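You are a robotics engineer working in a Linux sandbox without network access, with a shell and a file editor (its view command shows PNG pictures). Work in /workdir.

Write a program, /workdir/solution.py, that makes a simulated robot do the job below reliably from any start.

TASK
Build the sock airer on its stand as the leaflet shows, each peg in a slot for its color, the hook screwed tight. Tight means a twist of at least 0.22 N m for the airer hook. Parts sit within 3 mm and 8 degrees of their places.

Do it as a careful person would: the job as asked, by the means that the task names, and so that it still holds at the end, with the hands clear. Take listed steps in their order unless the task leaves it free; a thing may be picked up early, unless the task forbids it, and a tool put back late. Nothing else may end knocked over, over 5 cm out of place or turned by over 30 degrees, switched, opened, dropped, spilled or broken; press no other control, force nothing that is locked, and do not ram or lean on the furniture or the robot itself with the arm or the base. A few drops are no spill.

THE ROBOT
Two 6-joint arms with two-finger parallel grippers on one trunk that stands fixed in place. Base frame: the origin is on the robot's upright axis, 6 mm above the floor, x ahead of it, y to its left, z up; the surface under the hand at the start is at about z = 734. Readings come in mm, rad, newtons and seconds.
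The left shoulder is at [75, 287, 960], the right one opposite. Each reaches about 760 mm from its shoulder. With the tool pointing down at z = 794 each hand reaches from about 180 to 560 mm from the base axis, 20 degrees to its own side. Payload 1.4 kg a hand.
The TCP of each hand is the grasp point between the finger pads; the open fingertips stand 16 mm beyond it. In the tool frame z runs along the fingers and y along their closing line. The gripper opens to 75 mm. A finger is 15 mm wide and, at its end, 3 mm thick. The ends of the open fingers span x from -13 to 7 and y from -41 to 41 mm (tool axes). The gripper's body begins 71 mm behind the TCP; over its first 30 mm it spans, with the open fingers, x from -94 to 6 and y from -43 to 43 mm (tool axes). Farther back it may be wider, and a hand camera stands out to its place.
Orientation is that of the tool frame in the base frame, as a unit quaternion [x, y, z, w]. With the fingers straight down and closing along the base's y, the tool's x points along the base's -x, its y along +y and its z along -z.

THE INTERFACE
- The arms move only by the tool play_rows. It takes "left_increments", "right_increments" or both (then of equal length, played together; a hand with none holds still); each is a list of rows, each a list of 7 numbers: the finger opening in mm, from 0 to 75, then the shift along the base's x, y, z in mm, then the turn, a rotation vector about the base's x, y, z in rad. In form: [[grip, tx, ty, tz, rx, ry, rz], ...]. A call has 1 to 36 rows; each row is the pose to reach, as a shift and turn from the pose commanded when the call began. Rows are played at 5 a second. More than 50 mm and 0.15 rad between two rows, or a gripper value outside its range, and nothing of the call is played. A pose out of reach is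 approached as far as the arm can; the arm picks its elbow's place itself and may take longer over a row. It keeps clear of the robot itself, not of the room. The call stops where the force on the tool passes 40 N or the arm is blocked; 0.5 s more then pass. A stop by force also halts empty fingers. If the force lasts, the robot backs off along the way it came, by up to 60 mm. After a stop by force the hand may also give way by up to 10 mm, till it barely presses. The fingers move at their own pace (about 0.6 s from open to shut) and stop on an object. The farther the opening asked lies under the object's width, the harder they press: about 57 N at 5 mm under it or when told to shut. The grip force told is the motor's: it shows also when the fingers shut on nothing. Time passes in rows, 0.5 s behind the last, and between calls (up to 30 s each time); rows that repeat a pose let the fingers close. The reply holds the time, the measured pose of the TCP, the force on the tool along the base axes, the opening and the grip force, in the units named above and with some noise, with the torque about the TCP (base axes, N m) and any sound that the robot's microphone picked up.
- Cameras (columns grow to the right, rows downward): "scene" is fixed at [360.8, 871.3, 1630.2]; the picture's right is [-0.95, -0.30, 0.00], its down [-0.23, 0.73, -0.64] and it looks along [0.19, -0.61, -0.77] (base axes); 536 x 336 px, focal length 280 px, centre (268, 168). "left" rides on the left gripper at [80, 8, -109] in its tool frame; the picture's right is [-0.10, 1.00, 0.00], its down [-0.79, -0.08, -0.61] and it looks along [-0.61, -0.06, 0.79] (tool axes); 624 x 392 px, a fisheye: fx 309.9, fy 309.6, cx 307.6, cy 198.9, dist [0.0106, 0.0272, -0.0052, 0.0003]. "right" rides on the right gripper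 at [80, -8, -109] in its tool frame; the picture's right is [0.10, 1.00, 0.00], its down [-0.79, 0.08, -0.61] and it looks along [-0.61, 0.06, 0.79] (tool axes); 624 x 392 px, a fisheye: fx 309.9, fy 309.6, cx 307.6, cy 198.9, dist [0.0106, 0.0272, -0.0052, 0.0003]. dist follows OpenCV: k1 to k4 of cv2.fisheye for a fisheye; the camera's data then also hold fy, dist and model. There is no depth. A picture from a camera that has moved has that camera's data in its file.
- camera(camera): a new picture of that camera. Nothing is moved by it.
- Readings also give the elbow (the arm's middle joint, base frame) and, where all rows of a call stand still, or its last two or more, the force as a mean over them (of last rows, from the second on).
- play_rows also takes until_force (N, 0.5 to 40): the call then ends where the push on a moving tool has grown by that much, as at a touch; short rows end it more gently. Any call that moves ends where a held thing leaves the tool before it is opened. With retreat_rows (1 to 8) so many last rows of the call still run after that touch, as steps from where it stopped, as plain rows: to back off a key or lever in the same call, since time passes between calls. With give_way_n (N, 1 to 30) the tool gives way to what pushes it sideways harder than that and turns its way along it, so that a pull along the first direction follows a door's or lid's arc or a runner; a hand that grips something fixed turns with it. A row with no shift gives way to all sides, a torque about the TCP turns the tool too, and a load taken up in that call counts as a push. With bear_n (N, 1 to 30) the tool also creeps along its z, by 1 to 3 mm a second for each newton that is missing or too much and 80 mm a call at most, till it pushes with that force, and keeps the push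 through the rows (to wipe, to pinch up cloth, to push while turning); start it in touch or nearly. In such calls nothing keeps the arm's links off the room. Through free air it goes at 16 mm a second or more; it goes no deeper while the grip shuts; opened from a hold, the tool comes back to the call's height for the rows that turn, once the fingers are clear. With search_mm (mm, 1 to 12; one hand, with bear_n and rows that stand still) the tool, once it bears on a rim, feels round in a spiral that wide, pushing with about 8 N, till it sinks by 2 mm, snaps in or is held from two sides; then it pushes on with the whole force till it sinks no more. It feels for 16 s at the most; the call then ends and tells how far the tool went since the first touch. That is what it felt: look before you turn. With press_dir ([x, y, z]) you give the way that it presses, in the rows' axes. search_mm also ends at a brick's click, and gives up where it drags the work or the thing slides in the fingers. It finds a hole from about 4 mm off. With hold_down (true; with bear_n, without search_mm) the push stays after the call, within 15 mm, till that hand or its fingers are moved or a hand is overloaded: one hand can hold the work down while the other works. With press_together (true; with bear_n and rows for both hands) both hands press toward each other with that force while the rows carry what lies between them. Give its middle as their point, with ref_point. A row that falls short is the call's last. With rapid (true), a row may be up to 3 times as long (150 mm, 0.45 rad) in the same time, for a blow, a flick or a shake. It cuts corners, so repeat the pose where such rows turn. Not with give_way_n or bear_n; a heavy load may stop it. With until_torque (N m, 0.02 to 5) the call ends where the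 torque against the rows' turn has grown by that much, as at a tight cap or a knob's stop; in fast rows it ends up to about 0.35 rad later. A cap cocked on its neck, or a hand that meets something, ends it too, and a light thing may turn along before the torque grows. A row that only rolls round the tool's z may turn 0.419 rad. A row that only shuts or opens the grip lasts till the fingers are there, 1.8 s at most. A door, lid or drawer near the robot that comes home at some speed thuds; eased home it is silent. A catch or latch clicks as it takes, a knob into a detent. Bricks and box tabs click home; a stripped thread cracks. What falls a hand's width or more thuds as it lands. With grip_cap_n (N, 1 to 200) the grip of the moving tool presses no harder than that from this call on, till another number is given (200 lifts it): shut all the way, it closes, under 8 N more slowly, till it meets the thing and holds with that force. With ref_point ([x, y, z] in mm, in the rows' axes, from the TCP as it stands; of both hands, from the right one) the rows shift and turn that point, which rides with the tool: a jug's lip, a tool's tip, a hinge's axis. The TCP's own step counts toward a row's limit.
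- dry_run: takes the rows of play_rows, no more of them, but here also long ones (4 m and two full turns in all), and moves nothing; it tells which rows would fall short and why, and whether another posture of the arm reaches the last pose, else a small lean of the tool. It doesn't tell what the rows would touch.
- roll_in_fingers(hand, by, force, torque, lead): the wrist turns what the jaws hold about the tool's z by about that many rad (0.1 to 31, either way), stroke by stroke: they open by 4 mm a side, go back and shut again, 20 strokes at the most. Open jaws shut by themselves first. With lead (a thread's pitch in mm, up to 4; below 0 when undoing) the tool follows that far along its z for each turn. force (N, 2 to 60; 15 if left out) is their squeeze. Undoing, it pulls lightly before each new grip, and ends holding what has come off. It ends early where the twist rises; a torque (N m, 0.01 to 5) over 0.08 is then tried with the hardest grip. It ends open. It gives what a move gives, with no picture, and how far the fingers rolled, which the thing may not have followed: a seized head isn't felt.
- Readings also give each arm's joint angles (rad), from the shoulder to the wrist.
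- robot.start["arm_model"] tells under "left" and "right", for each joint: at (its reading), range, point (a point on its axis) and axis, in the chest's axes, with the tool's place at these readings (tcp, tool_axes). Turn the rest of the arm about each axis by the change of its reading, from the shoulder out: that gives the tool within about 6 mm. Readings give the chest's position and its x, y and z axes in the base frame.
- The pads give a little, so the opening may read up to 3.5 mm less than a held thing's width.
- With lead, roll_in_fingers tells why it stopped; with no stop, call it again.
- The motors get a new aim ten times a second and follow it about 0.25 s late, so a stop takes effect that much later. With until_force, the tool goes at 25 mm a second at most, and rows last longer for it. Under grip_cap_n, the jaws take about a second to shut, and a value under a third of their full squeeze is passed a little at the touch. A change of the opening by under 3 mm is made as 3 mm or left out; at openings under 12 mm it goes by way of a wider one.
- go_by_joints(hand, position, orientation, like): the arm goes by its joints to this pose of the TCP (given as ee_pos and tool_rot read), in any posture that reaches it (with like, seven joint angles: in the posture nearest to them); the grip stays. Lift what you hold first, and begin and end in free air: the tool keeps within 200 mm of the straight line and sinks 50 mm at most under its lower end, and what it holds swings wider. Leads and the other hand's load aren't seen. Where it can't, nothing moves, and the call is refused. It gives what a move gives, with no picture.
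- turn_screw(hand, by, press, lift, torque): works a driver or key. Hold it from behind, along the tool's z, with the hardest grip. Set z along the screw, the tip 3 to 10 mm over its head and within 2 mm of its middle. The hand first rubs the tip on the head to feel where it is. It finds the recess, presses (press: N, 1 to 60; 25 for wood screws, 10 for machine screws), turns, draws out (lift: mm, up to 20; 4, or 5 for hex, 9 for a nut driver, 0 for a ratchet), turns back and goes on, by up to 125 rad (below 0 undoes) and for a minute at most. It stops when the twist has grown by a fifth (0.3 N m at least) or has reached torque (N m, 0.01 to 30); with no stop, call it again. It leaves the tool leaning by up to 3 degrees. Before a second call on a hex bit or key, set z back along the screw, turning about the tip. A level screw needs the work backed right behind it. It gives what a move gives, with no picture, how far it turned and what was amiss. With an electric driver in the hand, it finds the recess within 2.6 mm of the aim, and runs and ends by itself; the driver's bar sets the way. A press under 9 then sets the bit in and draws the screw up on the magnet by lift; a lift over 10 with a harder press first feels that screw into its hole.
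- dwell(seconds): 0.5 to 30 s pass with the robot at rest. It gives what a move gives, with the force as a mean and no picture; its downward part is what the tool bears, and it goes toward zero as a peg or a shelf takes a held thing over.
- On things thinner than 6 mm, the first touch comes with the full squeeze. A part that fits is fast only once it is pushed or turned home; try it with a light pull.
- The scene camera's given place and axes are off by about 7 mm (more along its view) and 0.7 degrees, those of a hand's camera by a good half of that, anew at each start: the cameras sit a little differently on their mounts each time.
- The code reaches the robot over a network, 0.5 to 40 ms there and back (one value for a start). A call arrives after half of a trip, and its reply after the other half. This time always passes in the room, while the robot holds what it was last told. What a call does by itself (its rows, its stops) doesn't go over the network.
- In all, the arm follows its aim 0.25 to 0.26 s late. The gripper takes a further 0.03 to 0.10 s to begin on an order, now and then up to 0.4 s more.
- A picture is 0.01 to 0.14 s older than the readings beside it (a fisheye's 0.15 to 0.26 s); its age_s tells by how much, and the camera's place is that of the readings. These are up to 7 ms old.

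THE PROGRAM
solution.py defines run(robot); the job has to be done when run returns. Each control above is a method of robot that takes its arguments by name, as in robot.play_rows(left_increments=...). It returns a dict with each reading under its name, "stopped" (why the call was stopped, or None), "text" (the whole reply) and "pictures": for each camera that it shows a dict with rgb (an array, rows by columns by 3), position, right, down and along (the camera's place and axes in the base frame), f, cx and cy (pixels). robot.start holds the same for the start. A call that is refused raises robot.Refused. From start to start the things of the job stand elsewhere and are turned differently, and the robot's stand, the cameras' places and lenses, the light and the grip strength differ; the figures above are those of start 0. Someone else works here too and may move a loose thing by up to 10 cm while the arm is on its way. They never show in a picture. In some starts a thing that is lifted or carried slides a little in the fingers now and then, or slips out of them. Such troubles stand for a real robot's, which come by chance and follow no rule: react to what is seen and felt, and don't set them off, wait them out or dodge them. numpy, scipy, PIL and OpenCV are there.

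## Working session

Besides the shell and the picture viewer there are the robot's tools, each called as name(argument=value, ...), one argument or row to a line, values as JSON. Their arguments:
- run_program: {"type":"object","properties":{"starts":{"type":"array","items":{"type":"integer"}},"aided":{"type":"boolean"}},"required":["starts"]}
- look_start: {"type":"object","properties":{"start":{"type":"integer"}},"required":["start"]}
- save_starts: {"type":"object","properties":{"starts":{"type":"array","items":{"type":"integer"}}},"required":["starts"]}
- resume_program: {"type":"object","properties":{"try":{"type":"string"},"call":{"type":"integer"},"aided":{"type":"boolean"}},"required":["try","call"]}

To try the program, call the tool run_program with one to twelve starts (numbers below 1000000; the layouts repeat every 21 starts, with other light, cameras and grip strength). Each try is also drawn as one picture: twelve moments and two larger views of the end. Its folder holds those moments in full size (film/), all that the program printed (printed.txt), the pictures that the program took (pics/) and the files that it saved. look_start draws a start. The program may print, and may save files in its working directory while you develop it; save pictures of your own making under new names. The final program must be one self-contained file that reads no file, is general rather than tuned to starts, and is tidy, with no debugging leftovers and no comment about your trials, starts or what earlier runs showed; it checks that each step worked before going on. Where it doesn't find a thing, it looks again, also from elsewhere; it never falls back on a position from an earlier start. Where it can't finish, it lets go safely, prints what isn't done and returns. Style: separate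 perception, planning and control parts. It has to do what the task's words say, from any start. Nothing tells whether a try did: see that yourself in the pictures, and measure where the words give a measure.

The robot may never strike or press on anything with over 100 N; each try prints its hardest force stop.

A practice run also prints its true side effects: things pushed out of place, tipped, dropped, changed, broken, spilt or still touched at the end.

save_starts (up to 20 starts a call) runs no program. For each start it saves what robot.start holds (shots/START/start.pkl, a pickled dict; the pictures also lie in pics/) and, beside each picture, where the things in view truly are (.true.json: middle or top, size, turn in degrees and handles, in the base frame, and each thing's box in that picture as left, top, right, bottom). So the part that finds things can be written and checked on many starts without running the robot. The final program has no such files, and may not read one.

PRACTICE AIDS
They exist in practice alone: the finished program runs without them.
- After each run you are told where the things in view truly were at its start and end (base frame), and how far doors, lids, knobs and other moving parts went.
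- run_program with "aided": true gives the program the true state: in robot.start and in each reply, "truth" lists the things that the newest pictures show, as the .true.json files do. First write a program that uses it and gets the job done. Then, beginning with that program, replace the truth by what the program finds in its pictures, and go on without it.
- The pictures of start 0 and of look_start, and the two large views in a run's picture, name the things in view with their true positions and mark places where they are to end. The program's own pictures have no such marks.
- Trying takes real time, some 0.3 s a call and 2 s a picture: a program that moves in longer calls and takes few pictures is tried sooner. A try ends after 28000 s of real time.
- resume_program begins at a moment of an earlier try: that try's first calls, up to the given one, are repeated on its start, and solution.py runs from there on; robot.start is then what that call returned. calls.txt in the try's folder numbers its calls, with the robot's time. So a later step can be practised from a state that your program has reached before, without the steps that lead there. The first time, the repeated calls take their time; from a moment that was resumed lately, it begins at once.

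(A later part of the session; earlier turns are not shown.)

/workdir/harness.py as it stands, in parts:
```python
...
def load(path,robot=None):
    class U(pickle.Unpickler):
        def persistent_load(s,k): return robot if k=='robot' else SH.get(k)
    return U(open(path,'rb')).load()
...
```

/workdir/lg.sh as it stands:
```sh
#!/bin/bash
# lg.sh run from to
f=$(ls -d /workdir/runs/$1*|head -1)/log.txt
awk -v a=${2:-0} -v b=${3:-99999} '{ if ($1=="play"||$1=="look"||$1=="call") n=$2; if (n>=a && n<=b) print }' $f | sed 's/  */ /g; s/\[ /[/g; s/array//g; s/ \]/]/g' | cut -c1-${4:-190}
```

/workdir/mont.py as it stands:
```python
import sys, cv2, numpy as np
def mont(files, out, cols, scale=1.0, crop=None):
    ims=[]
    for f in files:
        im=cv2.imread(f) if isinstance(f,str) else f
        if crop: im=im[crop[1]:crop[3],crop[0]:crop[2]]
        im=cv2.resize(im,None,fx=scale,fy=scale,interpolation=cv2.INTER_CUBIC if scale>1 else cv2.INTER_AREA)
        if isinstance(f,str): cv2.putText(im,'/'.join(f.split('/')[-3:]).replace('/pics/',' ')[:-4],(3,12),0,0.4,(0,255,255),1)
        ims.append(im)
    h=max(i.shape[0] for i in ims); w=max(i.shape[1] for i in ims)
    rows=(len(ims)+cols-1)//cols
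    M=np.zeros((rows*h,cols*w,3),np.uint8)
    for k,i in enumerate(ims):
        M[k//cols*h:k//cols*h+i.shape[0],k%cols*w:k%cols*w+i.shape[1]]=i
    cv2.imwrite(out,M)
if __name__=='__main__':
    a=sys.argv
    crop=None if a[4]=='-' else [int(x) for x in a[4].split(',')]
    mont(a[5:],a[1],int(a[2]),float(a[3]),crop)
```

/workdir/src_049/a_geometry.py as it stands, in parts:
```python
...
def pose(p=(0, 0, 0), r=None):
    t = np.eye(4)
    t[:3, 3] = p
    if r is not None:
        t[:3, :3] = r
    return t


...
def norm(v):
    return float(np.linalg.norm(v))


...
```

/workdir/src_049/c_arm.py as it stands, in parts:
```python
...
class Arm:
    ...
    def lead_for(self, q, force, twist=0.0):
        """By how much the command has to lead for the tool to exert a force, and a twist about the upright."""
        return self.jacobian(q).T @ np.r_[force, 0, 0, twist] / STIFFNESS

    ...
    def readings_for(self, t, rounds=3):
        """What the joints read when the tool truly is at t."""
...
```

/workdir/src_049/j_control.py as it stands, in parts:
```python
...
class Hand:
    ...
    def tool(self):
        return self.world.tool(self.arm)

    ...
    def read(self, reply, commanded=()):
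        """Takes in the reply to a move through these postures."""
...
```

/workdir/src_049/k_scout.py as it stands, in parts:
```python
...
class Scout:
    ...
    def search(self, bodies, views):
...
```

```bash
cd /workdir; ./lg.sh 049_start21 1050 1080 220 | grep -v truth
```

```text
 play 1050 4 1.4s tool [663.5 0.6 908.2] f [-1.3 0.4 0.7] tw -0.00/-0.01 F [-2.4 1.7 0.] gap 27.1 
 look 1051 l 0.89 cross:21/0.62/2/0.00 d0.7
seat [4.7 -0.1 36.9 0.1 12.8 -0.1]
 play 1053 39 9.3s tool [175.7 541.4 1025.] f [-0.3 0.1 1.1] tw -0.09/0.06 F [1.5 1.8 1.7] gap 27.1 
 play 1054 36 47.9s tool [673.7 -9.1 925.7] f [1.6 1. -1.1] tw 0.06/-0.03 F [-5.4 -3.2 -0.3] gap 0.0 
 look 1055 r 0.89 peg:37/0.70/31/0.84 d5.3
 play 1056 1 1.1s tool [667.1 -7.7 908.6] f [1. 0.8 -0.1] tw 0.01/-0.02 F [3.4 1.7 0.8] gap 0.0 
 play 1057 1 0.7s tool [667.2 -5.5 903.1] f [0.3 0.3 0.2] tw 0.05/-0.01 F [3. 0.7 0.6] gap 0.0 
 play 1058 1 0.8s tool [666.2 -5. 902.7] f [0.6 0.4 -0.1] tw 0.04/-0.00 F [-2.9 -1.4 0.3] gap 0.0 
 play 1059 1 0.7s tool [665.3 -4.2 899.7] f [0.4 0.2 -0.] tw 0.05/0.02 F [1.3 0.8 1.2] gap 0.0 
 play 1060 1 0.8s tool [664.8 -4.5 898.4] f [0.3 0.2 -0.1] tw 0.06/0.02 F [-3.4 -2. 0.4] gap 0.0 
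 play 1061 1 0.7s tool [665.3 -4.3 899.] f [1. 0.5 -0.7] tw 0.06/-0.03 F [0.5 1. 1.3] gap 0.0 
 play 1062 1 0.8s tool [665.3 -4.2 898.] f [0.8 0.5 -0.9] tw 0.05/-0.00 F [0.6 -0.4 0.6] gap 0.0 
 play 1063 1 0.7s tool [665. -4.1 897.5] f [1.2 0.7 -1.2] tw 0.05/-0.02 F [-2.5 -1. 1.3] gap 0.0 
 play 1064 1 0.8s tool [665.8 -3.7 898.1] f [0.9 0.6 -1.4] tw 0.06/-0.00 F [4.2 1.7 1.3] gap 0.0 
 play 1065 1 0.8s tool [665.7 -3.7 897.7] f [0.6 0.4 -1.5] tw 0.05/-0.01 F [1.9 1.9 0.8] gap 0.0 
 play 1066 1 0.7s tool [665.2 -4.4 897.2] f [1.7 0.9 -2.1] tw 0.08/-0.01 F [-4. -1.9 0.6] gap 0.0 
 play 1067 1 0.8s tool [666.9 -3.3 897.3] f [1.9 1. -2.7] tw 0.08/-0.02 F [-3.7 -1.8 1.3] gap 0.0 
 play 1068 4 1.3s tool [661.8 -5.5 882.6] f [2.7 1.4 -4.1] tw 0.06/0.03 F [1. 0.2 2.4] gap 0.0 
 play 1069 5 1.7s tool [660.9 -5.4 863.] f [2. 1.1 -4.9] tw 0.06/-0.01 F [4.1 1.1 3.7] gap 0.0 
 play 1070 5 1.6s tool [657.2 -6.2 847.1] f [6.7 3.2 -8.4] tw 0.01/0.02 F [-1.9 -0.9 4.9] gap 0.0 
 call 1071 play_rows stopped in row 27 (right hand): the force on the tool passed its limit at 94 N (the readings are from after the stop); the commanded pose is now the measured one stopped in row 27 (right hand): the f
PRINT 1071 Trying again: stopped in row 27 (right hand): the force on the tool passed its limit at 94 N (the readings are from after the stop); the commanded pose is now the measured one
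 play 1072 8 2.2s tool [654.3 -16.2 864.4] f [-0.4 -0.6 -1.3] tw 0.03/0.03 F [2.6 2. 0.9] gap 0.0 
realigned [-0.1 0.2 -0. -0.2 0.1 0.1]
 play 1074 14 3.4s tool [667.2 -4. 927.1] f [-0.4 -0.1 -0.5] tw 0.04/0.04 F [-4.2 -2. -1.1] gap 0.0 
 look 1075 r BAD 0.78 cross:27/0.37/12/0.67 d0.3 peg:37/0.11/31/0.13 d0.5
PRINT 1075 Trying again: the peg is not where it was
 play 1076 10 4.4s tool [613.6 -90.6 862.] f [-0.6 -0.7 0.5] tw 0.00/0.03 F [3.2 0.5 0.3] gap 75.0 
 look 1077 r 0.70 cover:96/0.43/20/0.80 d3.1
 play 1078 23 6.7s tool [646.5 -68.5 888.5] f [-0.3 -0. 0.7] tw 0.08/0.03 F [-1.3 0.4 -0.3] gap 75.0 
 look 1079 r 0.69 
 play 1080 31 8.0s tool [379.5 26.9 859.3] f [-0.3 -0.1 0.3] tw 0.02/-0.02 F [-0.7 0. 0.9] gap 75.0 
```

```bash
cd /workdir && ./lg.sh 049_start79 1085 1135 200 | grep -v truth; echo; grep -a "PRINT\|^route hook\|^push\|^shoved" runs/049_start58/log.txt | sed 's/array//g; s/np.float[0-9]*//g' | cut -c1-260
```

```text
 play 1085 1 0.8s tool [585.9 66.9 870.3] f [0.6 0.2 -0.4] tw -0.05/-0.02 F [-7.2 1.2 -1.2] gap 26.3 
 play 1086 3 2.1s tool [585.5 66.9 869.] f [0.3 0.2 -0.5] tw -0.06/-0.06 F [1.4 -0.4 1.] gap 58.2 
 play 1087 12 2.9s tool [574.6 56.4 876.] f [0. -0. -0.5] tw 0.06/0.06 F [-2.8 2. 0.5] gap 58.2 
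 look 1088 l 0.63 cross:65/0.29/22/0.55 d1.7 cross:59/0.75/10/0.30 d1.9 cover:123/0.60/17/0.24 d1.7
 loop -2 0.29 z 37.9
 play 1089 3 3.9s tool [573.9 57.8 871.8] f [0.2 -0.1 -0.5] tw 0.02/-0.02 F [-1.1 1.2 0.1] gap 27.2 
 play 1090 30 10.2s tool [585.5 65.9 871.6] f [-0.6 0.3 -1.3] tw -0.23/-0.03 F [-0.8 0.3 1.9] gap 27.2 {'until_torque': 0.2} 
 play 1091 1 0.8s tool [585.6 66.5 871.3] f [-0.1 -0.1 -0.7] tw -0.04/-0.07 F [-5.8 0.8 -1.2] gap 27.2 
 play 1092 3 2.2s tool [585.4 66.2 871.3] f [-0.1 0.2 -0.4] tw -0.04/0.05 F [-0.2 0. -0.1] gap 58.2 
 play 1093 21 4.7s tool [577. 44.2 872.8] f [0.2 -0.1 0.1] tw 0.15/0.01 F [-2.4 1.8 -0.4] gap 58.2 
 look 1094 l 0.58 spine:40/0.53/8/0.75 d5.6 cross:76/0.51/8/0.88 d5.3
 loop 16 0.28 z 37.4
 play 1095 2 3.0s tool [576.9 45.1 870.] f [1. -0.1 -0.8] tw 0.00/0.04 F [-3.8 4.9 0.2] gap 58.2 
 play 1096 3 1.9s tool [576.9 44.5 869.4] f [-0.4 0.1 -0.2] tw 0.17/-0.00 F [0.6 -0.8 0.3] gap 26.5 
 play 1098 53 14.2s tool [587.1 66.1 870.] f [-1.1 0.4 -1.5] tw -0.34/-0.07 F [5.1 -1. 2.3] gap 26.4 {'until_torque': 0.2} 
 call 1099 play_rows stopped in row 1 (left hand): the force on the tool passed its limit at 40 N (the readings are from after the stop); the commanded pose is now the measured one stopped in row 1 (l
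 play 1100 5 1.5s tool [588.7 64.9 890.4] f [-0.8 0.8 1.9] tw 0.02/0.04 F [2.6 -2.8 -3.7] gap 26.5 
 look 1101 l BAD 0.00 
realigned [0.1 0.7 0.1 0.2 0.1 -0.2]
 play 1103 18 4.2s tool [544.9 55.2 935.1] f [0.4 -0.3 0.2] tw -0.01/-0.04 F [4.4 -2.9 1.6] gap 75.0 
 look 1104 l 0.80 
 play 1105 32 7.3s tool [164.7 555.3 1025.5] f [0.3 -0. -0.3] tw 0.04/0.02 F [1.3 2.4 1.8] gap 75.0 
 play 1107 41 134.8s tool [515.8 28.9 905.6] f [3.3 1.3 -1.6] tw 0.16/0.04 F [2. 1.9 0.1] gap 74.8 
 look 1108 r 0.79 
seat [-0.1 0. -0.2 0.1 -0.1 -0.3]
PRINT 1108 Trying again: stopped in row 1 (left hand): the force on the tool passed its limit at 40 N (the readings are from after the stop); the commanded pose is now the measured one
strokes left 52.000000000044764 [276. 396.]
 play 1110 41 10.0s tool [175. -536.7 1021.2] f [0.5 -0.1 0.9] tw -0.00/-0.02 F [0.8 -0.5 1.2] gap 74.8 
 play 1112 41 28.6s tool [576. 44.9 895.4] f [0.6 -0.1 -0.6] tw -0.04/0.03 F [3.1 -2.8 0.4] gap 58.0 
 look 1113 l 0.73 spine:50/0.50/14/0.86 d6.9 cross:29/0.79/6/0.33 d7.3
 loop 30 0.20 z 37.1
 play 1114 2 2.2s tool [573.6 47. 870.4] f [-0.1 0. -0.4] tw 0.05/0.01 F [-3.5 1.6 0.1] gap 58.0 
 look 1115 l 0.72 
 loop 30 0.31 z 36.8
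 play 1116 1 1.8s tool [578.5 44.6 865.9] f [0.9 -0.1 -1.] tw -0.04/-0.03 F [-4.9 4.2 0.5] gap 58.0 
 play 1117 1 0.8s tool [576.1 46.2 862.8] f [-0.5 -0.1 0.3] tw 0.04/-0.02 F [1.9 -2.7 -0.1] gap 58.0 
 play 1118 1 0.7s tool [576.7 46. 872.6] f [0.8 -0.2 -0.1] tw -0.10/-0.01 F [-1.9 2.3 0.1] gap 58.0 
 play 1119 3 1.6s tool [576.2 46.2 872.3] f [1. -0.3 -0.3] tw -0.11/-0.01 F [-5.3 3.7 -0.4] gap 27.4 
 play 1121 53 16.1s tool [585. 66. 872.] f [0.1 -0.4 -1.5] tw -0.26/-0.05 F [-1. 1. 1.7] gap 27.4 {'until_torque': 0.2} 
 play 1122 1 0.7s tool [584.5 66.3 870.8] f [-0.3 0.2 -0.5] tw -0.02/-0.03 F [-2.9 -0.3 0.1] gap 27.4 
 play 1123 3 1.3s tool [584.7 66.4 872.2] f [0.2 -0.2 -0.4] tw 0.05/-0.01 F [-1.6 -0.1 0.1] gap 58.4 
 play 1124 21 4.9s tool [577.1 46. 873.] f [-0.1 -0. 0.2] tw 0.03/0.01 F [0. 1. 0.1] gap 58.4 
 look 1125 l 0.70 spine:40/0.55/7/1.00 d4.3
 loop 0 0.31 z 36.7
 play 1126 1 2.6s tool [575.1 44.2 866.5] f [-1.2 0.5 0.2] tw 0.05/-0.01 F [5.1 -4.6 0.1] gap 58.4 
 play 1127 1 0.8s tool [575.8 44.3 868.3] f [-1.4 0.5 0.] tw 0.06/0.02 F [-0.4 0.6 -0.3] gap 58.4 
 play 1128 3 1.8s tool [576.9 44.7 870.9] f [-0.3 0.2 -0.5] tw -0.04/0.01 F [-1.6 1. -0.5] gap 26.9 
 call 1129 play_rows stopped in row 6 (left hand): the torque grew by the amount asked; the commanded pose is now the measured one stopped in row 6 (left hand): the torque grew by the amount asked; th
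 play 1129 53 2.4s tool [573.6 46.1 871.6] f [2.9 -2.2 -0.2] tw 0.00/0.05 F [-2.9 2.2 0.2] gap 26.3 {'until_torque': 0.2} 
 play 1130 3 1.2s tool [572.5 46.6 871.] f [-0.4 -0.6 -0.8] tw -0.35/0.03 F [-0.9 0.7 0.5] gap 26.3 
 play 1131 1 0.7s tool [572.7 46.3 871.7] f [-0.7 -0.5 -0.8] tw -0.44/-0.02 F [2.4 -1.1 -0.2] gap 26.3 
 gave -0.09 -0.44115328312960655
 play 1132 1 0.8s tool [572.9 47.8 871.] f [-0.6 -0.2 0.1] tw -0.05/0.04 F [3.7 -3.6 3.2] gap 26.3 
 play 1133 3 1.3s tool [568.2 54.5 871.1] f [1.5 -1.3 -1.4] tw -0.14/0.02 F [0.2 0.8 2.1] gap 58.1 
 play 1134 4 1.4s tool [557. 64. 888.2] f [2.5 -1.5 0.1] tw -0.15/0.01 F [-0.8 -0.1 -1.5] gap 58.2 
 look 1135 l BAD 0.71 spine:55/0.51/14/0.64 d3.0 cross:38/0.63/7/0.43 d2.5
seat [-0. 0. 0.1 0.3 -0. 0.]
PRINT 1135 Done: the yellow pegs
route peg 5.2 [('left', '56', 'w15', ([-15.5, 0. , 17.1]), ([695.4, 44.3, 874.1]), 3.1333333333333333)]
realigned [-0. 0. 0.2 -0.3 -0.1 -0.]

PRINT 63 Done: looking round
route hook inf []
push [ 635.8 -175.2  745.6] [34.5 -5.7  0. ] False right
shoved [-6.1  0.6  0.1 -0.1 -0.3  5.1]
push [ 698.  -110.4  745.6] [-23.  -66.1   0. ] False right
shoved [5.9 5.5 0.  0.  0.1 1.8]
push [ 677.6 -170.1  745.6] [-10.4 -33.4   0. ] False right
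shoved [ 1.8  6.3 -0.  -0.  -0.   0.6]
push [ 644.5 -231.8  745.6] [ 27.  -22.3   0. ] False right
shoved [-5.8  8.1 -0.  -0.  -0.1 13.8]
push [ 679.2 -204.   745.6] [-12.  -32.9   0. ] False right
shoved [-2.  -5.3  0.   0.  -0.   1.8]
push [ 637.5 -275.5  745.6] [ 26.3 -23.1   0. ] False right
shoved [-2.   6.8 -0.  -0.   0.  11.4]
push [ 626.2 -411.7  745.6] [-32.   14.2   0. ] False right
shoved [-5.5  9.2 -0.   0.1  0.   3.6]
route hook inf []
PRINT 198 Done: clearing the site
PRINT 286 Done: the spine on the stand
PRINT 443 Done: the cross bars
PRINT 473 Done: the cover strip
route hook inf []
PRINT 473 Not done, as no hand gets at the hook: the hook screwed tight, the yellow pegs, the blue pegs, the red pegs, every peg seen in its slot, the cross bars set square
```

```bash
cd /workdir && grep -a "call 1071" runs/049_start21/log.txt | cut -c1-1500; grep -a -A14 "call 1071" runs/049_start21/log.txt | cut -c1-200 | head -20; echo; grep -a -A3 "call 1099" runs/049_start79/log.txt | cut -c1-1200; cat exp.py; sed -n 1,80p harness.py; grep -a "^ *1071\|^ *1070" runs/049_start21/calls.txt | cut -c1-600
```

```text
  call 1071 play_rows stopped in row 27 (right hand): the force on the tool passed its limit at 94 N (the readings are from after the stop); the commanded pose is now the measured one stopped in row 27 (right hand): the force on the tool passed its limit at 94 N (the readings are from after the stop); the commanded pose is now the measured one
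  call 1071 play_rows stopped in row 27 (right hand): the force on the tool passed its limit at 94 N (the readings are from after the stop); the commanded pose is now the measured one stopped in row 2
PRINT 1071 Trying again: stopped in row 27 (right hand): the force on the tool passed its limit at 94 N (the readings are from after the stop); the commanded pose is now the measured one
   play 1072 8 2.2s tool [654.3 -16.2 864.4] f [-0.4 -0.6 -1.3] tw 0.03/0.03 F [2.6 2.  0.9] gap 0.0  
realigned [-0.1  0.2 -0.  -0.2  0.1  0.1]
   play 1074 14 3.4s tool [667.2  -4.  927.1] f [-0.4 -0.1 -0.5] tw 0.04/0.04 F [-4.2 -2.  -1.1] gap 0.0  
  look 1075 r BAD 0.78 cross:27/0.37/12/0.67 d0.3 peg:37/0.11/31/0.13 d0.5
    truth spine[-4.2 -2.5  0.9] cross[-3.5 -1.7  0.6] cross[-4.7 -1.4  0.6] cross[-3.4 -0.7  0.3] cover[-4.  -0.8  0.4] hook[-3.5 -2.3 -0.1] peg[-3.9 -1.3  0.1] peg[-3.7 -1.   0.3] peg[-4.6 -4.5  0.6]
PRINT 1075 Trying again: the peg is not where it was
   play 1076 10 4.4s tool [613.6 -90.6 862. ] f [-0.6 -0.7  0.5] tw 0.00/0.03 F [3.2 0.5 0.3] gap 75.0  
  look 1077 r  0.70 cover:96/0.43/20/0.80 d3.1
    truth spine[-4.1 -2.   1.3] cross[-3.2 -0.9  0.9] cross[-4.9 -0.9  0.9] cross[-3.  -0.1  0.9] cover[-3.8 -0.6  0.7] hook[-3.3 -1.8  0.3] peg[-3.6 -0.5  0.3] peg[-3.3 -0.3  0.8] peg[-4.8 -3.9  0.9]
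   play 1078 23 6.7s tool [646.5 -68.5 888.5] f [-0.3 -0.   0.7] tw 0.08/0.03 F [-1.3  0.4 -0.3] gap 75.0  
  look 1079 r  0.69 
    truth spine[-4.  -1.9  1.2] cross[-3.1 -0.9  0.8] cross[-4.5 -0.4  0.5] cross[-2.7 -0.1  0.7] cover[-3.8 -0.9  0.6] peg[-3.5 -0.4  0.2] peg[-3.  -0.1  0.5] peg[-4.4 -3.3  0.7] peg[-2.7 -1.1  0.8] 
   play 1080 31 8.0s tool [379.5  26.9 859.3] f [-0.3 -0.1  0.3] tw 0.02/-0.02 F [-0.7  0.   0.9] gap 75.0  

  call 1099 play_rows stopped in row 1 (left hand): the force on the tool passed its limit at 40 N (the readings are from after the stop); the commanded pose is now the measured one stopped in row 1 (left hand): the force on the tool passed its limit at 40 N (the readings are from after the stop); the commanded pose is now the measured one
   play 1100 5 1.5s tool [588.7  64.9 890.4] f [-0.8  0.8  1.9] tw 0.02/0.04 F [ 2.6 -2.8 -3.7] gap 26.5  
  look 1101 l BAD 0.00 
    truth spine[  0.3   0.1 -19.5] cross[ -0.7   0.9 -19.7] cross[  0.    0.1 -20.8] cross[  0.4   0.4 -18.9] cover[ -0.6   0.5 -20. ] peg[ -0.5   1.4 -22.3] peg[ -0.3   0.4 -19.9] peg[ -1.1   1.8 -20. ] peg[  1.6   1.5 -20.4] peg[  0.1   0.4 -19.4] peg[ -0.9  -1.7 -20.1] rackpegs[ 1.6  0.6 -3.1]
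import sys
sys.path.insert(0,'/workdir')
from harness import *
globals().update({k:v for k,v in A.__dict__.items() if not k.startswith('_') and k!='run'})
U=np.r_[1,1,1,DEG,DEG,DEG]
def verbose(rob):
    play=Hand.play
    def play2(h,aims,**k):
        t=h.reply['time_s'];r=play(h,aims,**k);log('   play',rob.calls,len(aims),'%.1fs'%(h.reply['time_s']-t),'tool',h.tool[:3,3],'f',h.exerted([0,1,2]),'tw %.2f/%.2f'%(h.twist,-h.reply[h.side+'_ft_torque'][2]),'F',np.array(h.reply[h.side+'_ft_force']),'gap',h.gap,k or '',r or '');return r
    Hand.play=play2
"""development only"""
import sys,os,time,pickle,io,types,glob
os.environ['OMP_NUM_THREADS']='1';os.environ['OPENBLAS_NUM_THREADS']='1'
import numpy as np,cv2
np.set_printoptions(precision=1,suppress=True,linewidth=200)
A=types.ModuleType('airer');sys.modules['airer']=A
for f in sorted(glob.glob('/workdir/src/*.py')): exec(compile(open(f).read(),f,'exec'),A.__dict__)
SH={'BAR':A.BAR,'SPINE':A.SPINE,'COVER':A.COVER,'STAND':A.STAND,'RACK':A.RACK,'HOOK':A.HOOK,**{'P%d'%k:v for k,v in A.PEGS.items()}}
class Rob:
    def __init__(s,robot,calls=0): s.truth=None;s.r=robot;s.start=robot.start;s.Refused=robot.Refused;s.calls=calls;s.last=robot.start
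    def __getattr__(s,n):
        def f(**k):
            s.calls+=1
            if s.calls>3000: raise SystemExit('too many calls')
            r=getattr(s.r,n)(**k)
            if n!='camera': s.last=r
            if n=='camera': s.pic=r['pictures'][k['camera']];s.truth=r.get('truth')
            extra=[l for l in r['text'].split('\n') if not l.startswith(('time_s','left_','right_','chest')) and l.strip() and 'joints allow' not in l and not l.startswith('stops so far')]
            if n!='camera' and (r.get('stopped') or extra): log('  call',s.calls,n,r.get('stopped'),' | '.join(extra)[:300])
            return r
        return f
LOG=open('log.txt','a') if os.getcwd()!='/workdir' else sys.stdout
def log(*a): print(*a,file=LOG,flush=True)
def dump(obj,path,light=False):
    class P(pickle.Pickler):
        def persistent_id(s,o):
            if isinstance(o,A.Shape): return [k for k,v in SH.items() if v is o][0]
            if isinstance(o,Rob): return 'robot'
            if light and isinstance(o,A.TopView): return 'none'
    P(open(path,'wb')).dump(obj)
def load(path,robot=None):
    class U(pickle.Unpickler):
        def persistent_load(s,k): return robot if k=='robot' else SH.get(k)
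    return U(open(path,'rb')).load()
def overlay(W,view,rgb,zoom=2):
    im=cv2.resize(rgb[...,::-1],None,fx=zoom,fy=zoom,interpolation=cv2.INTER_CUBIC);c=W.camera(view);sol={b:W.solid(b) for b in W.bodies}
    for b in W.bodies:
        e=view.picture.predict_edges(c,sol[b],sol.values());s=view.support.get(b)
        col=(0,0,255) if s is None or not s.good else (255,0,255) if isinstance(b.parent,A.Arm) else (0,160,0)
        for p in e.pixel: cv2.circle(im,tuple((((p+0.5)*zoom-0.5)*8).astype(int)),9,col,-1,cv2.LINE_AA,3)
    return im
NAMES={'spine':'airer spine','cross bar':'cross bar','cover strip':'cover strip','peg':'peg','hook':'hook','stand':'stand'}
def versus(W,truth):
    if isinstance(truth,dict): truth=truth.get('things',[])
    out=[];pegs=[]
    for b in W.bodies:
        c=A.apply(W.pose_of(b),W.scale*(b.shape.low+b.shape.high)/2)
        T=[t for t in truth if NAMES.get(b.name,'?') in t['name'] and 'centre' in t]
        if not T: continue
        t=min(T,key=lambda t:A.norm(c-t['centre']));d=c-t['centre']
        if A.norm(d)>25: continue
        if b.name=='peg' and b.parent is not None and getattr(b.parent,'name','')=='rack': pegs.append(d);continue
        out.append('%s%s%s'%(b.name[:5],'*' if isinstance(b.parent,A.Arm) else '',d))
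    return ' '.join(out)+(' rackpegs%s'%np.mean(pegs,0) if pegs else '')
def install(job,rob):
    os.makedirs('dbg',exist_ok=True);look=A.Scout.look;observe=A.Scout.observe;state={}
    def look2(J,h):
        v=look(J,h);W=J.world
        if J.top is not None: dump((W,v.arm,v.posture,dict(rob.pic,truth=rob.truth)),'dbg/%04d.pkl'%rob.calls);state['before']={b:A.inv(W.camera(v))@W.pose_of(b) for b in W.bodies}
        return v
    def observe2(J,h,*bodies,**k):
        r=observe(J,h,*bodies,**k);W=J.world;v=h.view;before=state['before']
        cv2.imwrite('dbg/%04d.jpg'%rob.calls,overlay(W,v,rob.pic['rgb']),[1,88])
        log('  look',rob.calls,v.arm.side[0],'' if r else 'BAD','%.2f'%A.Support.pooled(v.support.values()).share,' '.join('%s%s:%d/%.2f/%d/%.2f d%.1f'%(b.name[:5],'*' if isinstance(b.parent,A.Arm) else '',s.count,s.share,s.cross_count,s.cross_share,A.norm(A.difference(A.inv(W.camera(v))@W.pose_of(b),before[b])[:3])) for b,s in v.support.items() if b in W.bodies and (b in bodies or isinstance(b.parent,A.Arm) or (not s.good and s.count>25 and b.name!='peg'))))
        if rob.truth: log('    truth',versus(W,rob.truth))
        return r
    A.Scout.look=look2;A.Scout.observe=observe2
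A.note=log
def checkpoint(job,rob,name):
    dump((job,rob.calls),'ck_%s.pkl'%name);log('checkpoint',name,'call',rob.calls,'cpu %.0f'%time.process_time())
def begin(robot,cls,ck=None):
    rob=Rob(robot)
    if ck: job,rob.calls=load(ck,rob)
    else: job=cls(rob)
    install(job,rob);return job,rob
1070 1907.5 s play_rows
1071 1913.3 s play_rows
```

```bash
cd /workdir && cat jm.py; python3 jm.py 2 780 049_start21:1051 1055 1075 1077
```

```text
# jm.py cols width RUN_startK:n ...   -> v/m.png
import sys,cv2,numpy as np
cols=int(sys.argv[1]);w=int(sys.argv[2]);ims=[];run=None
for a in sys.argv[3:]:
    if ':' in a: run,a=a.split(':')
    im=cv2.imread(f'runs/{run}/dbg/{int(a):04d}.jpg');im=cv2.resize(im,(w,w*im.shape[0]//im.shape[1]),interpolation=cv2.INTER_AREA)
    cv2.putText(im,f'{run[4:]}:{a}',(5,18),0,0.6,(0,255,255),2);ims.append(im)
while len(ims)%cols: ims.append(ims[0]*0)
cv2.imwrite('v/m.png',np.vstack([np.hstack(ims[i:i+cols]) for i in range(0,len(ims),cols)]))
```

View /workdir/v/m.png

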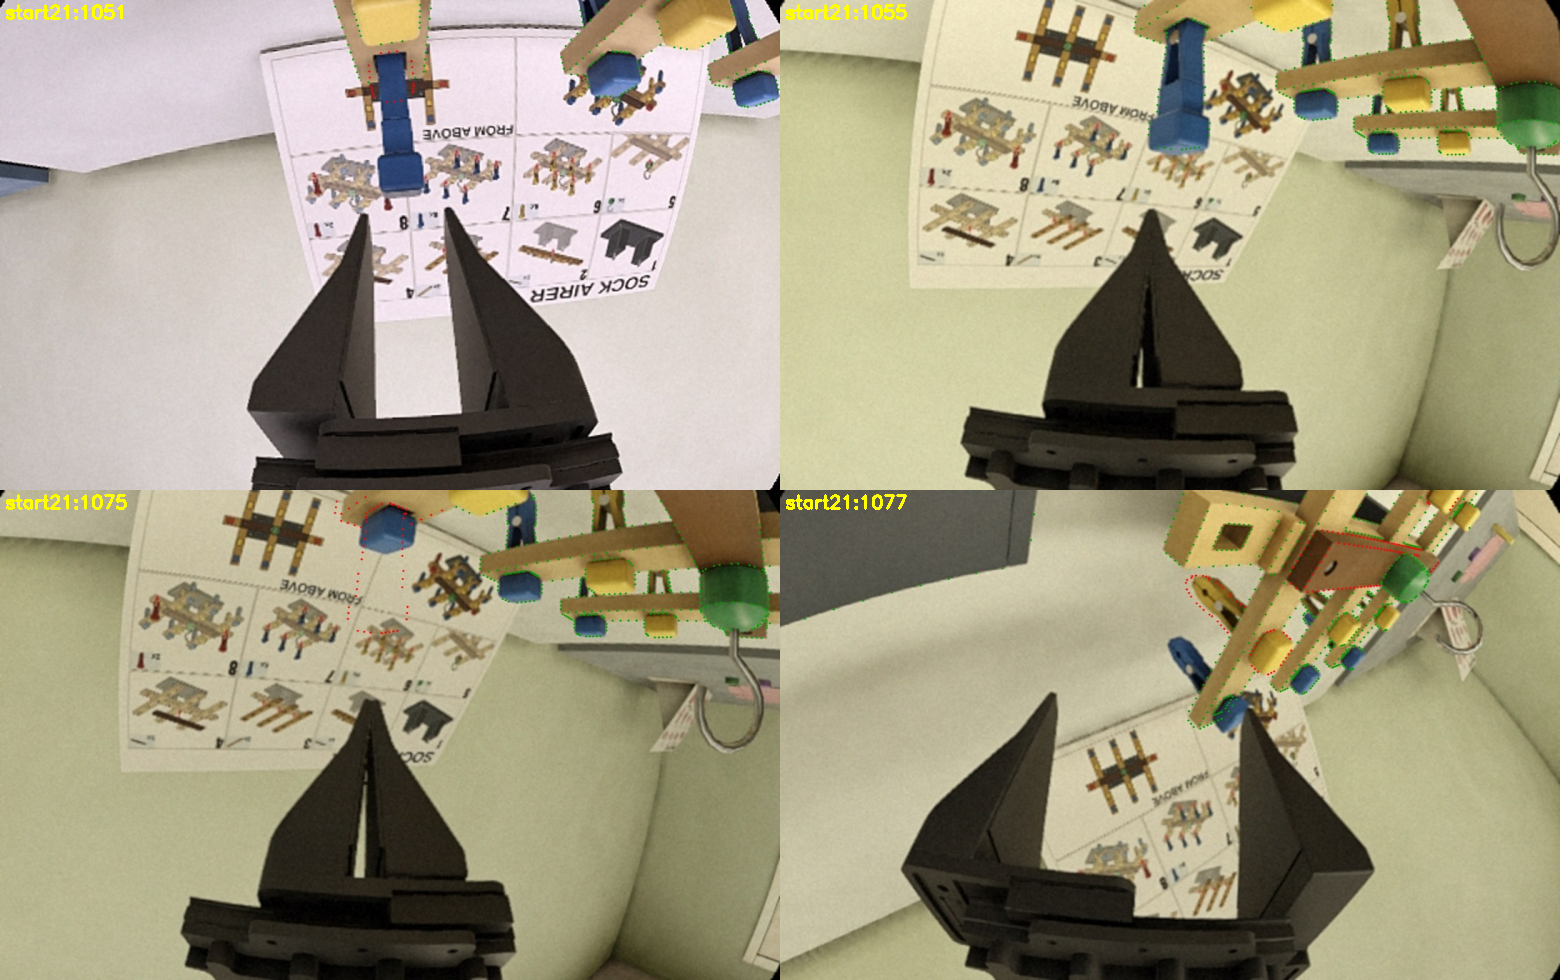

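```bash
cd /workdir && cat > t96.py <<'E'
from dbg import *
np.set_printoptions(precision=2)
for run,n,pts in (('049_start21',1055,[(666.9,-3.3,897.3),(657.2,-6.2,847.1),(667,-3,850)]),('049_start79',1094,[(576.9,44.5,869.4)]),('049_start79',1101,[(587.1,66.1,870)])):
    W,arm,post,pic=load(f'runs/{run}/dbg/{n:04d}.pkl');t=W.tool(arm)
    print(run,n,post.q,t[:3,3],'tilt %.0f'%np.degrees(np.arccos(-t[2,2])),np.abs(arm.links),np.angle(arm.links[1]/arm.links[0]),arm.to_wrist)
    for p in pts:
        q=arm.readings_for(pose(p,t[:3,:3]));print('  ',p,q,'lead 12N',arm.lead_for(q,-12*Z))
E
python3 t96.py; grep -a -h "^   play" runs/04[579]_start*/log.txt | python3 -c "
import sys,re,numpy as np
F=[]
for l in sys.stdin:
    m=re.search(r' F \[([^\]]*)\]',l)
    if m: F.append(np.linalg.norm(np.array(m.group(1).split(),float)))
F=np.array(F);print(len(F),[(t,int((F>t).sum())) for t in (10,15,20,25,30,35)])"; grep -a -c "passed its limit" runs/04[3-9]_start*/log.txt | grep -v ":0"
```

```text
049_start21 1055 [0.46 0.97 0.9  0.16 1.61 0.07] [672.83  -8.85 925.54] tilt 58 [264.05 252.23  74.04] 0.2402851371745276 [ -44.03   -0.   -166.31]
   (666.9, -3.3, 897.3) [0.48 0.96 1.03 0.05 1.63 0.07] lead 12N [ 0.    0.1   0.07  0.23 -0.   -0.  ]
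   (657.2, -6.2, 847.1) [ 0.48  0.98  1.21 -0.15  1.63  0.08] lead 12N [ 0.    0.1   0.06  0.23 -0.   -0.  ]
   (667, -3, 850) [ 0.48  1.02  1.11 -0.09  1.63  0.08] lead 12N [ 0.    0.1   0.07  0.23 -0.   -0.  ]
049_start79 1094 [0.62 1.19 0.52 1.09 2.39 1.06] [577.65  44.11 874.15] tilt 52 [263.97 252.28  73.91] 0.23995836131308548 [ -43.95    0.04 -166.31]
   (576.9, 44.5, 869.4) [0.62 1.18 0.56 1.06 2.39 1.06] lead 12N [ 0.    0.08  0.05  0.06 -0.11  0.  ]
049_start79 1101 [ 0.24  1.1   0.66  0.99  0.72 -1.04] [587.58  66.18 885.65] tilt 52 [263.97 252.28  73.91] 0.23995836131308548 [ -43.95    0.04 -166.31]
   (587.1, 66.1, 870) [ 0.24  1.1   0.72  0.93  0.72 -1.04] lead 12N [ 0.    0.08  0.05  0.07  0.11 -0.  ]
20922 [(10, 894), (15, 64), (20, 12), (25, 2), (30, 0), (35, 0)]
runs/044_start3/log.txt:2
runs/044_start5/log.txt:1
runs/049_start21/log.txt:2
runs/049_start79/log.txt:2
```

```bash
cd /workdir && cat > t97.py <<'E'
"""fingertip presses: height and force"""
import glob,re,sys,numpy as np
for f in sorted(sum([glob.glob(f'runs/{r}_start*/log.txt') for r in sys.argv[1:]],[])):
    L=open(f).read().split('\n');on=False;seq=[];seat=''
    for l in L:
        if 'Done: the hook' in l: on=True
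        if not on: continue
        m=re.match(r'\s*play (\d+) (\d+) \S+ tool \[([^\]]*)\] f \[([^\]]*)\].*gap (\S+)',l)
        if m and float(m.group(5))<1:
            t,F=(np.array(m.group(k).split(),float) for k in (3,4))
            if -F[2]>2.5 or seq: seq.append((int(m.group(1)),int(m.group(2)),t,F))
        if l.startswith('seat') or 'PRINT' in l:
            if seq:
                t0=seq[0][2];print(f[5:-8],seq[0][0],seat[5:].split()[:6] and re.sub(' +',' ',seat[5:26]),' '.join('%s%.0f/%.0fN(%.0f)'%('R' if n>15 else '',(t0-t)[2],-F[2],np.hypot(*F[:2])) for _,n,t,F in seq[:-2]),'->',re.sub(' +',' ',l[:26]))
            seq=[];seat=l
E
python3 t97.py 045 047 049 | cut -c1-230; grep -a -B8 "call.*passed its limit" runs/044_start5/log.txt | grep -v truth | cut -c1-170
```

```text
045_start0 604 [ 0.9 0. 38.4 0.4  0/3N(1) 2/2N(0) 3/3N(0) 7/4N(1) 11/5N(0) 26/5N(0) 30/7N(1) R45/10N(0) R47/12N(0) R48/12N(0) -> seat [ -1.7 -0.8 -40. 
045_start0 692 [-0.7 1.2 9.4 2.8  0/4N(1) 4/5N(0) 10/6N(1) 11/6N(1) 12/7N(1) R20/8N(5) R23/10N(3) R27/10N(3) R28/10N(3) -> seat [ 0.8 -0.8 -9.3 -2. 
045_start0 834 [ 0.3 -0.6 4.8 2.5  0/3N(1) 2/6N(1) 2/11N(1) R3/12N(0) R3/12N(0) R4/15N(0) R5/16N(0) R5/16N(0) -> seat [-6.5 -1.3 14.5 -4.1 
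045_start0 946 [-0.8 0.7 30.1 0.4  0/3N(1) 15/4N(1) 22/5N(0) 24/7N(1) 25/8N(0) R86/6N(2) -> seat [ 0.5 0.2 -32.5 -
045_start0 998 [ 0. -0. 37.3 1.1  0/3N(0) 11/3N(1) 22/4N(0) 35/4N(0) 39/5N(1) 42/5N(1) 41/6N(1) 42/7N(1) 42/7N(1) R63/8N(3) -> seat [ 1.4 1.1 -40.3 -
045_start0 1061 [ -0.1 -0.6 30.9 0/3N(0) 2/4N(1) 3/4N(1) 6/5N(0) 18/5N(1) 29/6N(1) 34/6N(1) R42/11N(0) R45/12N(1) R54/11N(1) -> seat [ -1.9 1.2 -30.4 -
045_start12 842 [ 1.4 0.8 28.9 -0.8  0/3N(1) 2/4N(1) 9/4N(0) 19/5N(0) 28/5N(0) 31/7N(1) 32/8N(0) R40/10N(4) R43/12N(1) R46/12N(0) -> seat [ -0. 0.2 -29. 
045_start19 747 [ 0. 0.4 37.9 0/3N(1) 10/3N(1) 13/4N(1) 14/5N(1) 15/6N(2) 16/7N(2) 16/8N(3) R39/6N(6) -> seat [ 2.2 -0.1 -38.4 -
045_start19 797 [ -0.2 -0.4 15.5 0/4N(1) 13/4N(0) 15/6N(0) 17/7N(0) R23/8N(5) R29/8N(5) R33/9N(4) -> seat [ 0. -0.2 -15.5 -
047_start14 706 [ -4.5 -0.1 24. -1 0/3N(0) 9/3N(1) 12/5N(2) 13/7N(2) R16/11N(0) R16/12N(0) -> seat [ 1.7 0.8 -22.7 -
047_start14 761 [ 0.5 0.3 15.4 1.  0/3N(0) 11/4N(0) 11/6N(0) 13/6N(1) 14/7N(2) 15/6N(2) 15/6N(3) 16/5N(3) 16/5N(3) 16/4N(3) 15/4N(2) 16/4N(3) 17/3N(3) 17/3N(3) 16/2N(3) 15/2N(2) 15/2N(3) 15/2N(2) 14/2N(3) 16/2N(3) R23/8N(4) R29/9N
047_start14 859 [-0.1 -0.7 15.3 2.3  0/3N(1) 8/2N(2) 10/3N(1) 15/2N(3) 15/3N(1) 16/3N(3) 17/3N(2) 17/3N(2) 17/3N(2) 16/3N(2) 16/3N(2) 18/4N(1) 17/3N(3) 17/3N(3) 17/3N(3) 18/2N(2) 18/2N(3) 17/2N(2) 17/2N(3) 18/2N(2) R26/8N(5) R33/9
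047_start14 1037 [ 0.5 0. 40.6 - 0/3N(0) 5/4N(1) 14/4N(0) 24/4N(0) 31/4N(0) 39/5N(0) 44/6N(1) 43/8N(2) R47/11N(2) R48/11N(1) R50/11N(1) R50/12N(0) -> seat [ -1.3 0.5 -39.2 -
047_start14 1133 [ 1.7 -0.8 20.7 -0.5  0/4N(1) 4/5N(0) 13/6N(0) 24/7N(1) 27/8N(1) R52/8N(3) -> seat [ -0.8 1.1 -23.3 -
047_start14 1195 [ 0.3 -0.4 36.3 0.7  0/3N(1) 8/3N(1) 18/2N(0) 20/3N(0) 24/3N(1) 27/4N(1) 27/5N(1) 28/5N(2) 30/5N(1) 30/5N(2) 30/6N(2) 31/5N(4) 30/5N(2) 30/5N(3) R45/9N(2) -> seat [ 0.4 1.3 -36.6 
047_start22 797 [ 3.9 0.2 19.2 0.7  0/3N(1) 3/5N(2) 11/6N(0) 21/7N(0) 22/8N(1) R32/6N(7) R35/10N(3) R40/9N(4) -> seat [ 0.2 0.4 -18.7 -
047_start34 601 [ 0.1 0.4 35.7 1.2  0/3N(1) 7/4N(1) 19/4N(1) 27/5N(1) 33/6N(2) 34/8N(3) R74/6N(3) -> seat [ 1.8 0.1 -35.9 -
047_start34 651 [ -5.1 -0.6 36. -1 0/3N(1) 2/4N(1) 4/5N(0) 13/5N(0) 27/5N(0) 35/7N(1) 40/7N(2) 41/7N(2) 41/7N(2) 42/7N(2) 42/7N(2) 42/7N(2) R50/8N(5) R91/6N(3) -> seat [ 2.9 0.1 -36.1 -
047_start34 840 [ -2. -1.2 22.3 0/3N(1) 4/3N(1) 16/3N(0) 22/6N(2) 25/11N(2) R25/12N(0) R26/12N(0) R26/16N(0) -> seat [ 2. 1.6 -22.6 -
047_start34 889 [ 4. 0.8 31.1 -0.9  0/3N(2) 14/4N(1) 23/6N(4) 25/10N(5) R61/9N(2) -> seat [ 0.7 -0.2 -34.3 
047_start34 974 [ 0.2 -0. 41.7 0/3N(1) 7/4N(1) 22/4N(0) 34/5N(2) 40/6N(1) 41/8N(0) R66/6N(6) -> seat [ -1.1 -0.5 -40.1 
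047_start34 1030 [-1. -0.8 21.4 -0.5  0/4N(3) 8/5N(3) 11/6N(0) 12/6N(1) 13/6N(0) 13/7N(1) 14/7N(1) 14/6N(2) 13/7N(1) 14/7N(0) R22/10N(3) R27/10N(1) R33/10N(2) -> seat [ 0.7 1. -19.5 
047_start35 694 [ 6.5 2.5 31.2 -5.1  0/3N(0) 12/2N(0) 19/3N(0) 25/3N(0) 26/4N(1) 28/6N(0) 29/7N(0) R36/10N(4) R45/10N(1) R46/11N(2) 42/1N(0) -> seat [ -5.5 -2.2 -32. 
047_start35 823 [-1. 0. 10.3 2.  0/3N(0) 6/3N(1) 12/3N(1) 13/5N(0) 14/6N(0) 15/7N(1) 16/7N(1) R26/9N(4) R31/10N(3) -> seat [ 0.7 0.4 -10.2 -
047_start35 1013 [ 4. 0.5 31.7 0.1  0/3N(0) 12/3N(0) 26/3N(1) 30/4N(2) 31/6N(3) 32/8N(4) R36/12N(0) R37/11N(1) R38/11N(2) R38/11N(1) -> seat [ 0.4 -1.7 -33.4 
047_start35 1100 [ -4.5 -0. 29.6 -2 0/3N(2) 2/4N(1) 8/5N(1) 16/5N(1) 33/6N(1) 36/8N(1) R43/8N(6) R46/10N(3) R48/10N(4) R48/11N(2) -> seat [ 2.1 0.2 -31.9 
047_start35 1183 [-0.1 -0.5 40.2 -0.3  0/3N(2) 2/4N(1) 6/5N(1) 23/5N(1) 39/5N(2) 46/7N(2) 47/8N(1) R70/10N(4) -> seat [ -1.7 0.4 -41.5 
047_start37 1097 [ -3.9 -0.1 36.2 -2 0/3N(0) 0/4N(0) 1/5N(1) 1/5N(0) 2/7N(0) 3/8N(0) R19/10N(2) R20/11N(2) -> seat [ -0.7 1.6 -37.5 -
047_start37 1192 [ 1.8 -0.4 41.2 0.9  0/3N(1) 3/5N(1) 18/5N(1) 33/6N(2) 42/8N(2) 46/9N(1) R60/11N(1) -> seat [ -1.6 0.7 -41. -
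047_start37 1284 [ -4.6 0. 36. -2 0/3N(2) 2/4N(2) 3/4N(2) 3/4N(3) 3/4N(3) 4/4N(3) 3/4N(3) 3/4N(3) 3/3N(5) 3/3N(3) 3/2N(4) 3/2N(3) 2/1N(5) 2/1N(4) 1/1N(2) R22/8N(4) -> seat [ 2.8 -0.1 -38.3 -
049_start21 616 [ 0.8 0.6 35.4 -0.6  0/3N(1) 9/4N(1) 17/4N(1) 25/6N(1) 36/6N(0) 38/8N(1) R39/11N(0) R40/12N(0) R41/12N(0) -> seat [ -0. -0.9 -35.2 
049_start21 704 [ 0.3 -1.3 11.1 0/4N(2) 2/6N(2) 3/8N(0) R13/8N(6) R46/8N(2) 44/1N(0) -> seat [ 0.1 1.4 -10. -
049_start21 926 [ 4.1 0. 35.9 0.4  0/3N(2) 2/5N(3) 18/5N(0) 29/6N(1) 40/7N(1) 44/9N(3) R47/11N(2) R48/10N(2) R48/10N(3) -> seat [ 1.4 1. -39.2 -
049_start21 976 [ -4.7 -1. 38. -1 0/3N(0) 10/3N(1) 14/3N(0) 19/3N(1) 27/4N(0) 36/3N(1) 38/4N(1) 37/4N(0) 39/4N(2) 39/5N(1) 39/5N(2) 39/5N(1) 40/6N(1) 40/6N(1) 40/6N(1) 40/6N(1) R100/8N(3) -> seat [ 1.4 0. -40.4 
049_start21 1067 [ 4.7 -0.1 36.9 0.1  0/3N(2) 15/4N(3) -> PRINT 1071 Trying again: s
049_start55 600 [-1.1 0.7 23.6 -0.2  0/3N(0) 10/4N(0) 19/4N(0) 21/5N(0) 22/6N(1) 22/6N(1) 22/7N(2) 25/6N(4) 26/5N(3) 26/3N(4) 26/2N(4) 25/2N(3) 25/1N(3) 24/0N(4) 22/1N(2) 23/1N(3) 22/1N(2) 23/1N(3) 23/1N(3) 22/1N(2) R63/8N(2) -> s
049_start55 667 [ -4.3 0.3 32.8 -1 0/3N(1) 1/3N(0) 4/5N(1) 16/5N(0) 30/5N(1) 32/8N(3) R42/7N(6) R47/8N(4) R94/4N(3) -> seat [ 1.7 -0.9 -32.7 -
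049_start55 779 [ -1.5 -0.4 28.2 0/3N(1) 1/4N(2) 10/5N(1) 21/6N(1) 30/8N(1) 32/13N(2) R33/12N(0) R32/12N(0) -> seat [ 1.7 1.6 -28.6 
049_start55 865 [ 5.5 -0.5 39.8 1.9  0/4N(0) 6/4N(0) 21/4N(1) 36/4N(0) 39/5N(1) 40/6N(1) 41/7N(0) 42/8N(0) R44/11N(2) R45/12N(0) R46/12N(0) -> seat [ -1.1 -0. -40.6 
049_start55 952 [ 0.8 0.4 37.6 - 0/3N(1) 15/3N(1) 25/4N(1) 27/6N(1) 28/7N(1) 30/8N(0) R35/8N(6) R39/9N(5) R43/10N(3) R90/9N(2) -> seat [ 6.4 -1.2 -5.6 1.5 
049_start55 1011 [ 0.5 -0.3 35.5 0.3  0/3N(2) 1/2N(4) 0/2N(3) -0/2N(2) -0/2N(3) 0/1N(3) 0/0N(4) -0/1N(3) 0/0N(4) 0/0N(4) 0/0N(4) -0/0N(4) -0/1N(3) 0/1N(3) -0/1N(3) 0/0N(4) 0/0N(4) 0/1N(3) 0/0N(4) R102/-0N(3) -> seat [ -0.8 -0.3 -3
049_start56 728 [ -0.7 0.7 17.1 0/3N(1) 2/5N(1) 12/6N(0) 19/7N(1) 20/9N(0) R28/8N(5) R34/8N(5) R38/9N(4) -> seat [ 0.2 -0.7 -16.3 
049_start56 820 [ 0.2 -0.1 6.1 -1.4  0/3N(2) -0/3N(2) 1/3N(3) 2/2N(4) 2/1N(5) 2/0N(4) 2/1N(2) 1/1N(3) 1/1N(2) 0/2N(2) 0/2N(2) 1/1N(3) 0/2N(2) 1/1N(3) 1/1N(3) 1/1N(3) 1/-0N(5) R14/8N(7) R16/9N(5) R19/9N(4) -> seat [ 0.9 0.2 -5.2 0.
049_start56 1073 [ -7.9 -0.2 37.5 0/3N(0) 10/3N(0) 14/4N(0) 16/5N(0) 18/6N(0) 19/8N(0) R46/6N(5) R56/10N(2) -> seat [ 6.2 -1.2 -37.3 
049_start56 1136 [ -3.5 2.6 30. -2 0/4N(3) 18/5N(1) 30/6N(2) 32/9N(3) R37/10N(3) R40/10N(3) R42/11N(1) R43/12N(0) R45/12N(0) R46/12N(0) -> seat [ 0.3 -2.6 -31.6 
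049_start56 1223 [ 0.6 0.9 24.5 - 0/4N(0) 3/5N(1) 10/5N(1) 20/5N(0) 29/6N(1) 31/8N(1) R58/7N(4) -> seat [ -0.4 -1.3 -25.3 
049_start56 1445 [ -3.7 -0.4 27.7  R0/7N(6) R2/10N(3) R3/10N(2) -> seat [ -1.4 1.4 -30.6 -
049_start76 565 [ 4.4 0.1 35.4 1.  0/3N(0) 1/3N(1) 1/3N(0) 1/4N(1) 12/4N(0) 22/6N(1) 33/6N(1) 36/10N(3) R81/4N(4) -> seat [ -2.5 0.8 -36. -
049_start76 786 [ 0.3 -0.5 26.9 0/3N(0) 3/4N(0) 4/4N(1) 4/5N(2) 5/5N(1) 6/6N(1) 6/6N(2) 6/6N(2) 5/6N(1) 6/6N(2) 7/6N(2) 7/6N(3) 9/4N(4) 9/4N(3) 9/3N(3) 9/2N(4) 9/1N(3) 7/1N(2) R47/7N(1) -> seat [ -0.3 0.3 -26.9 -
049_start76 861 [ -5.9 -0.6 29.5 -2 0/3N(0) 9/3N(0) 22/3N(0) 24/4N(1) 25/6N(1) 26/6N(0) 26/7N(0) 26/8N(0) R31/10N(4) R32/12N(2) R32/11N(3) -> seat [ 2.3 1.7 -30.6 -
049_start76 958 [-0.6 -0.2 41.4 1.1  0/4N(2) 4/5N(1) 18/5N(0) 34/6N(1) 41/7N(2) 44/9N(1) R52/8N(6) R56/9N(4) R57/11N(3) R59/12N(0) -> seat [ 0.8 0.6 -40.2 -
049_start76 1012 [ 0.4 0.7 26.5 0/4N(2) 2/4N(0) 10/4N(2) 13/5N(0) 19/5N(0) 26/6N(0) 28/7N(1) 29/7N(2) 31/7N(1) R39/10N(3) R44/10N(2) -> seat [ -0.4 -1. -26.7 -
049_start79 755 [ 2.5 0.4 43.1 -1 0/4N(2) 12/4N(1) 22/6N(2) 39/6N(2) 43/8N(0) R51/7N(7) R57/10N(3) R61/10N(3) -> seat [ -3.5 -0.8 -42.6 
049_start79 1045 [ 8.7 -0.3 42.2 1 0/3N(1) 12/4N(2) 26/4N(1) 30/6N(3) 31/8N(1) R34/10N(3) R35/11N(2) R37/12N(1) R37/12N(0) R40/9N(5) R44/11N(2) R45/11N(2) R53/11N(1) -> seat [ -4.9 0.4 -42.5 
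049_start79 1182  1160 Trying again: t 0/3N(1) 1/4N(1) 7/4N(1) 10/4N(0) 19/5N(1) 32/5N(0) 41/6N(1) 43/7N(1) 43/7N(0) R46/12N(0) R45/12N(1) -> seat [ -2.1 0.4 -41.4 -
049_start79 1239 [ -5.5 -0.3 39.8  0/3N(3) 5/5N(4) 18/7N(3) 33/8N(3) 45/10N(3) 49/12N(2) R54/11N(1) R65/10N(1) -> seat [ -2.4 0.3 -43.6 -
049_start79 1320 [ 1.3 0.9 36.4 - 0/4N(2) 18/4N(0) 33/4N(0) 35/6N(1) 37/7N(0) 38/8N(1) R91/8N(3) -> seat [ -1.8 0.4 -39.1 
   play 582 1 0.7s tool [423.1 275.2 926.9] f [-0.5  0.   0.6] tw 0.06/-0.00 F [ 0.7 -0.4 -0.1] gap 16.1  
   play 583 4 1.4s tool [422.5 275.9 913.5] f [ 2.2 -0.1 -3.3] tw 0.01/-0.04 F [-1.1 -0.2  4.5] gap 16.1  
entry -16.6 [-0.9  1. ]
   play 584 4 1.3s tool [419.3 275.5 900.6] f [ 1.1 -0.1 -4.6] tw 0.02/-0.01 F [ 0.9 -0.4  2.6] gap 16.1  
   play 585 4 1.3s tool [418.9 275.6 885.8] f [ 0.  -0.1 -4.5] tw 0.01/-0.00 F [0.3 0.6 4.4] gap 16.1  
   play 586 3 1.2s tool [419.4 275.6 870.2] f [-0.9 -0.1 -3.2] tw 0.01/-0.00 F [0.2 0.8 2.7] gap 16.1  
   play 587 3 1.2s tool [419.7 275.1 864.3] f [  6.6  -0.5 -11.7] tw -0.02/0.05 F [-5.9  1.2 12.8] gap 16.1  
   play 588 6 1.8s tool [417.5 275.5 858.6] f [  7.3  -0.4 -21.3] tw -0.05/-0.03 F [-10.6   0.5  22.6] gap 16.1  
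  call 589 play_rows stopped in row 7 (left hand): the force on the tool passed its limit at 40 N (the readings are from after the stop); the commanded pose is now the me
```

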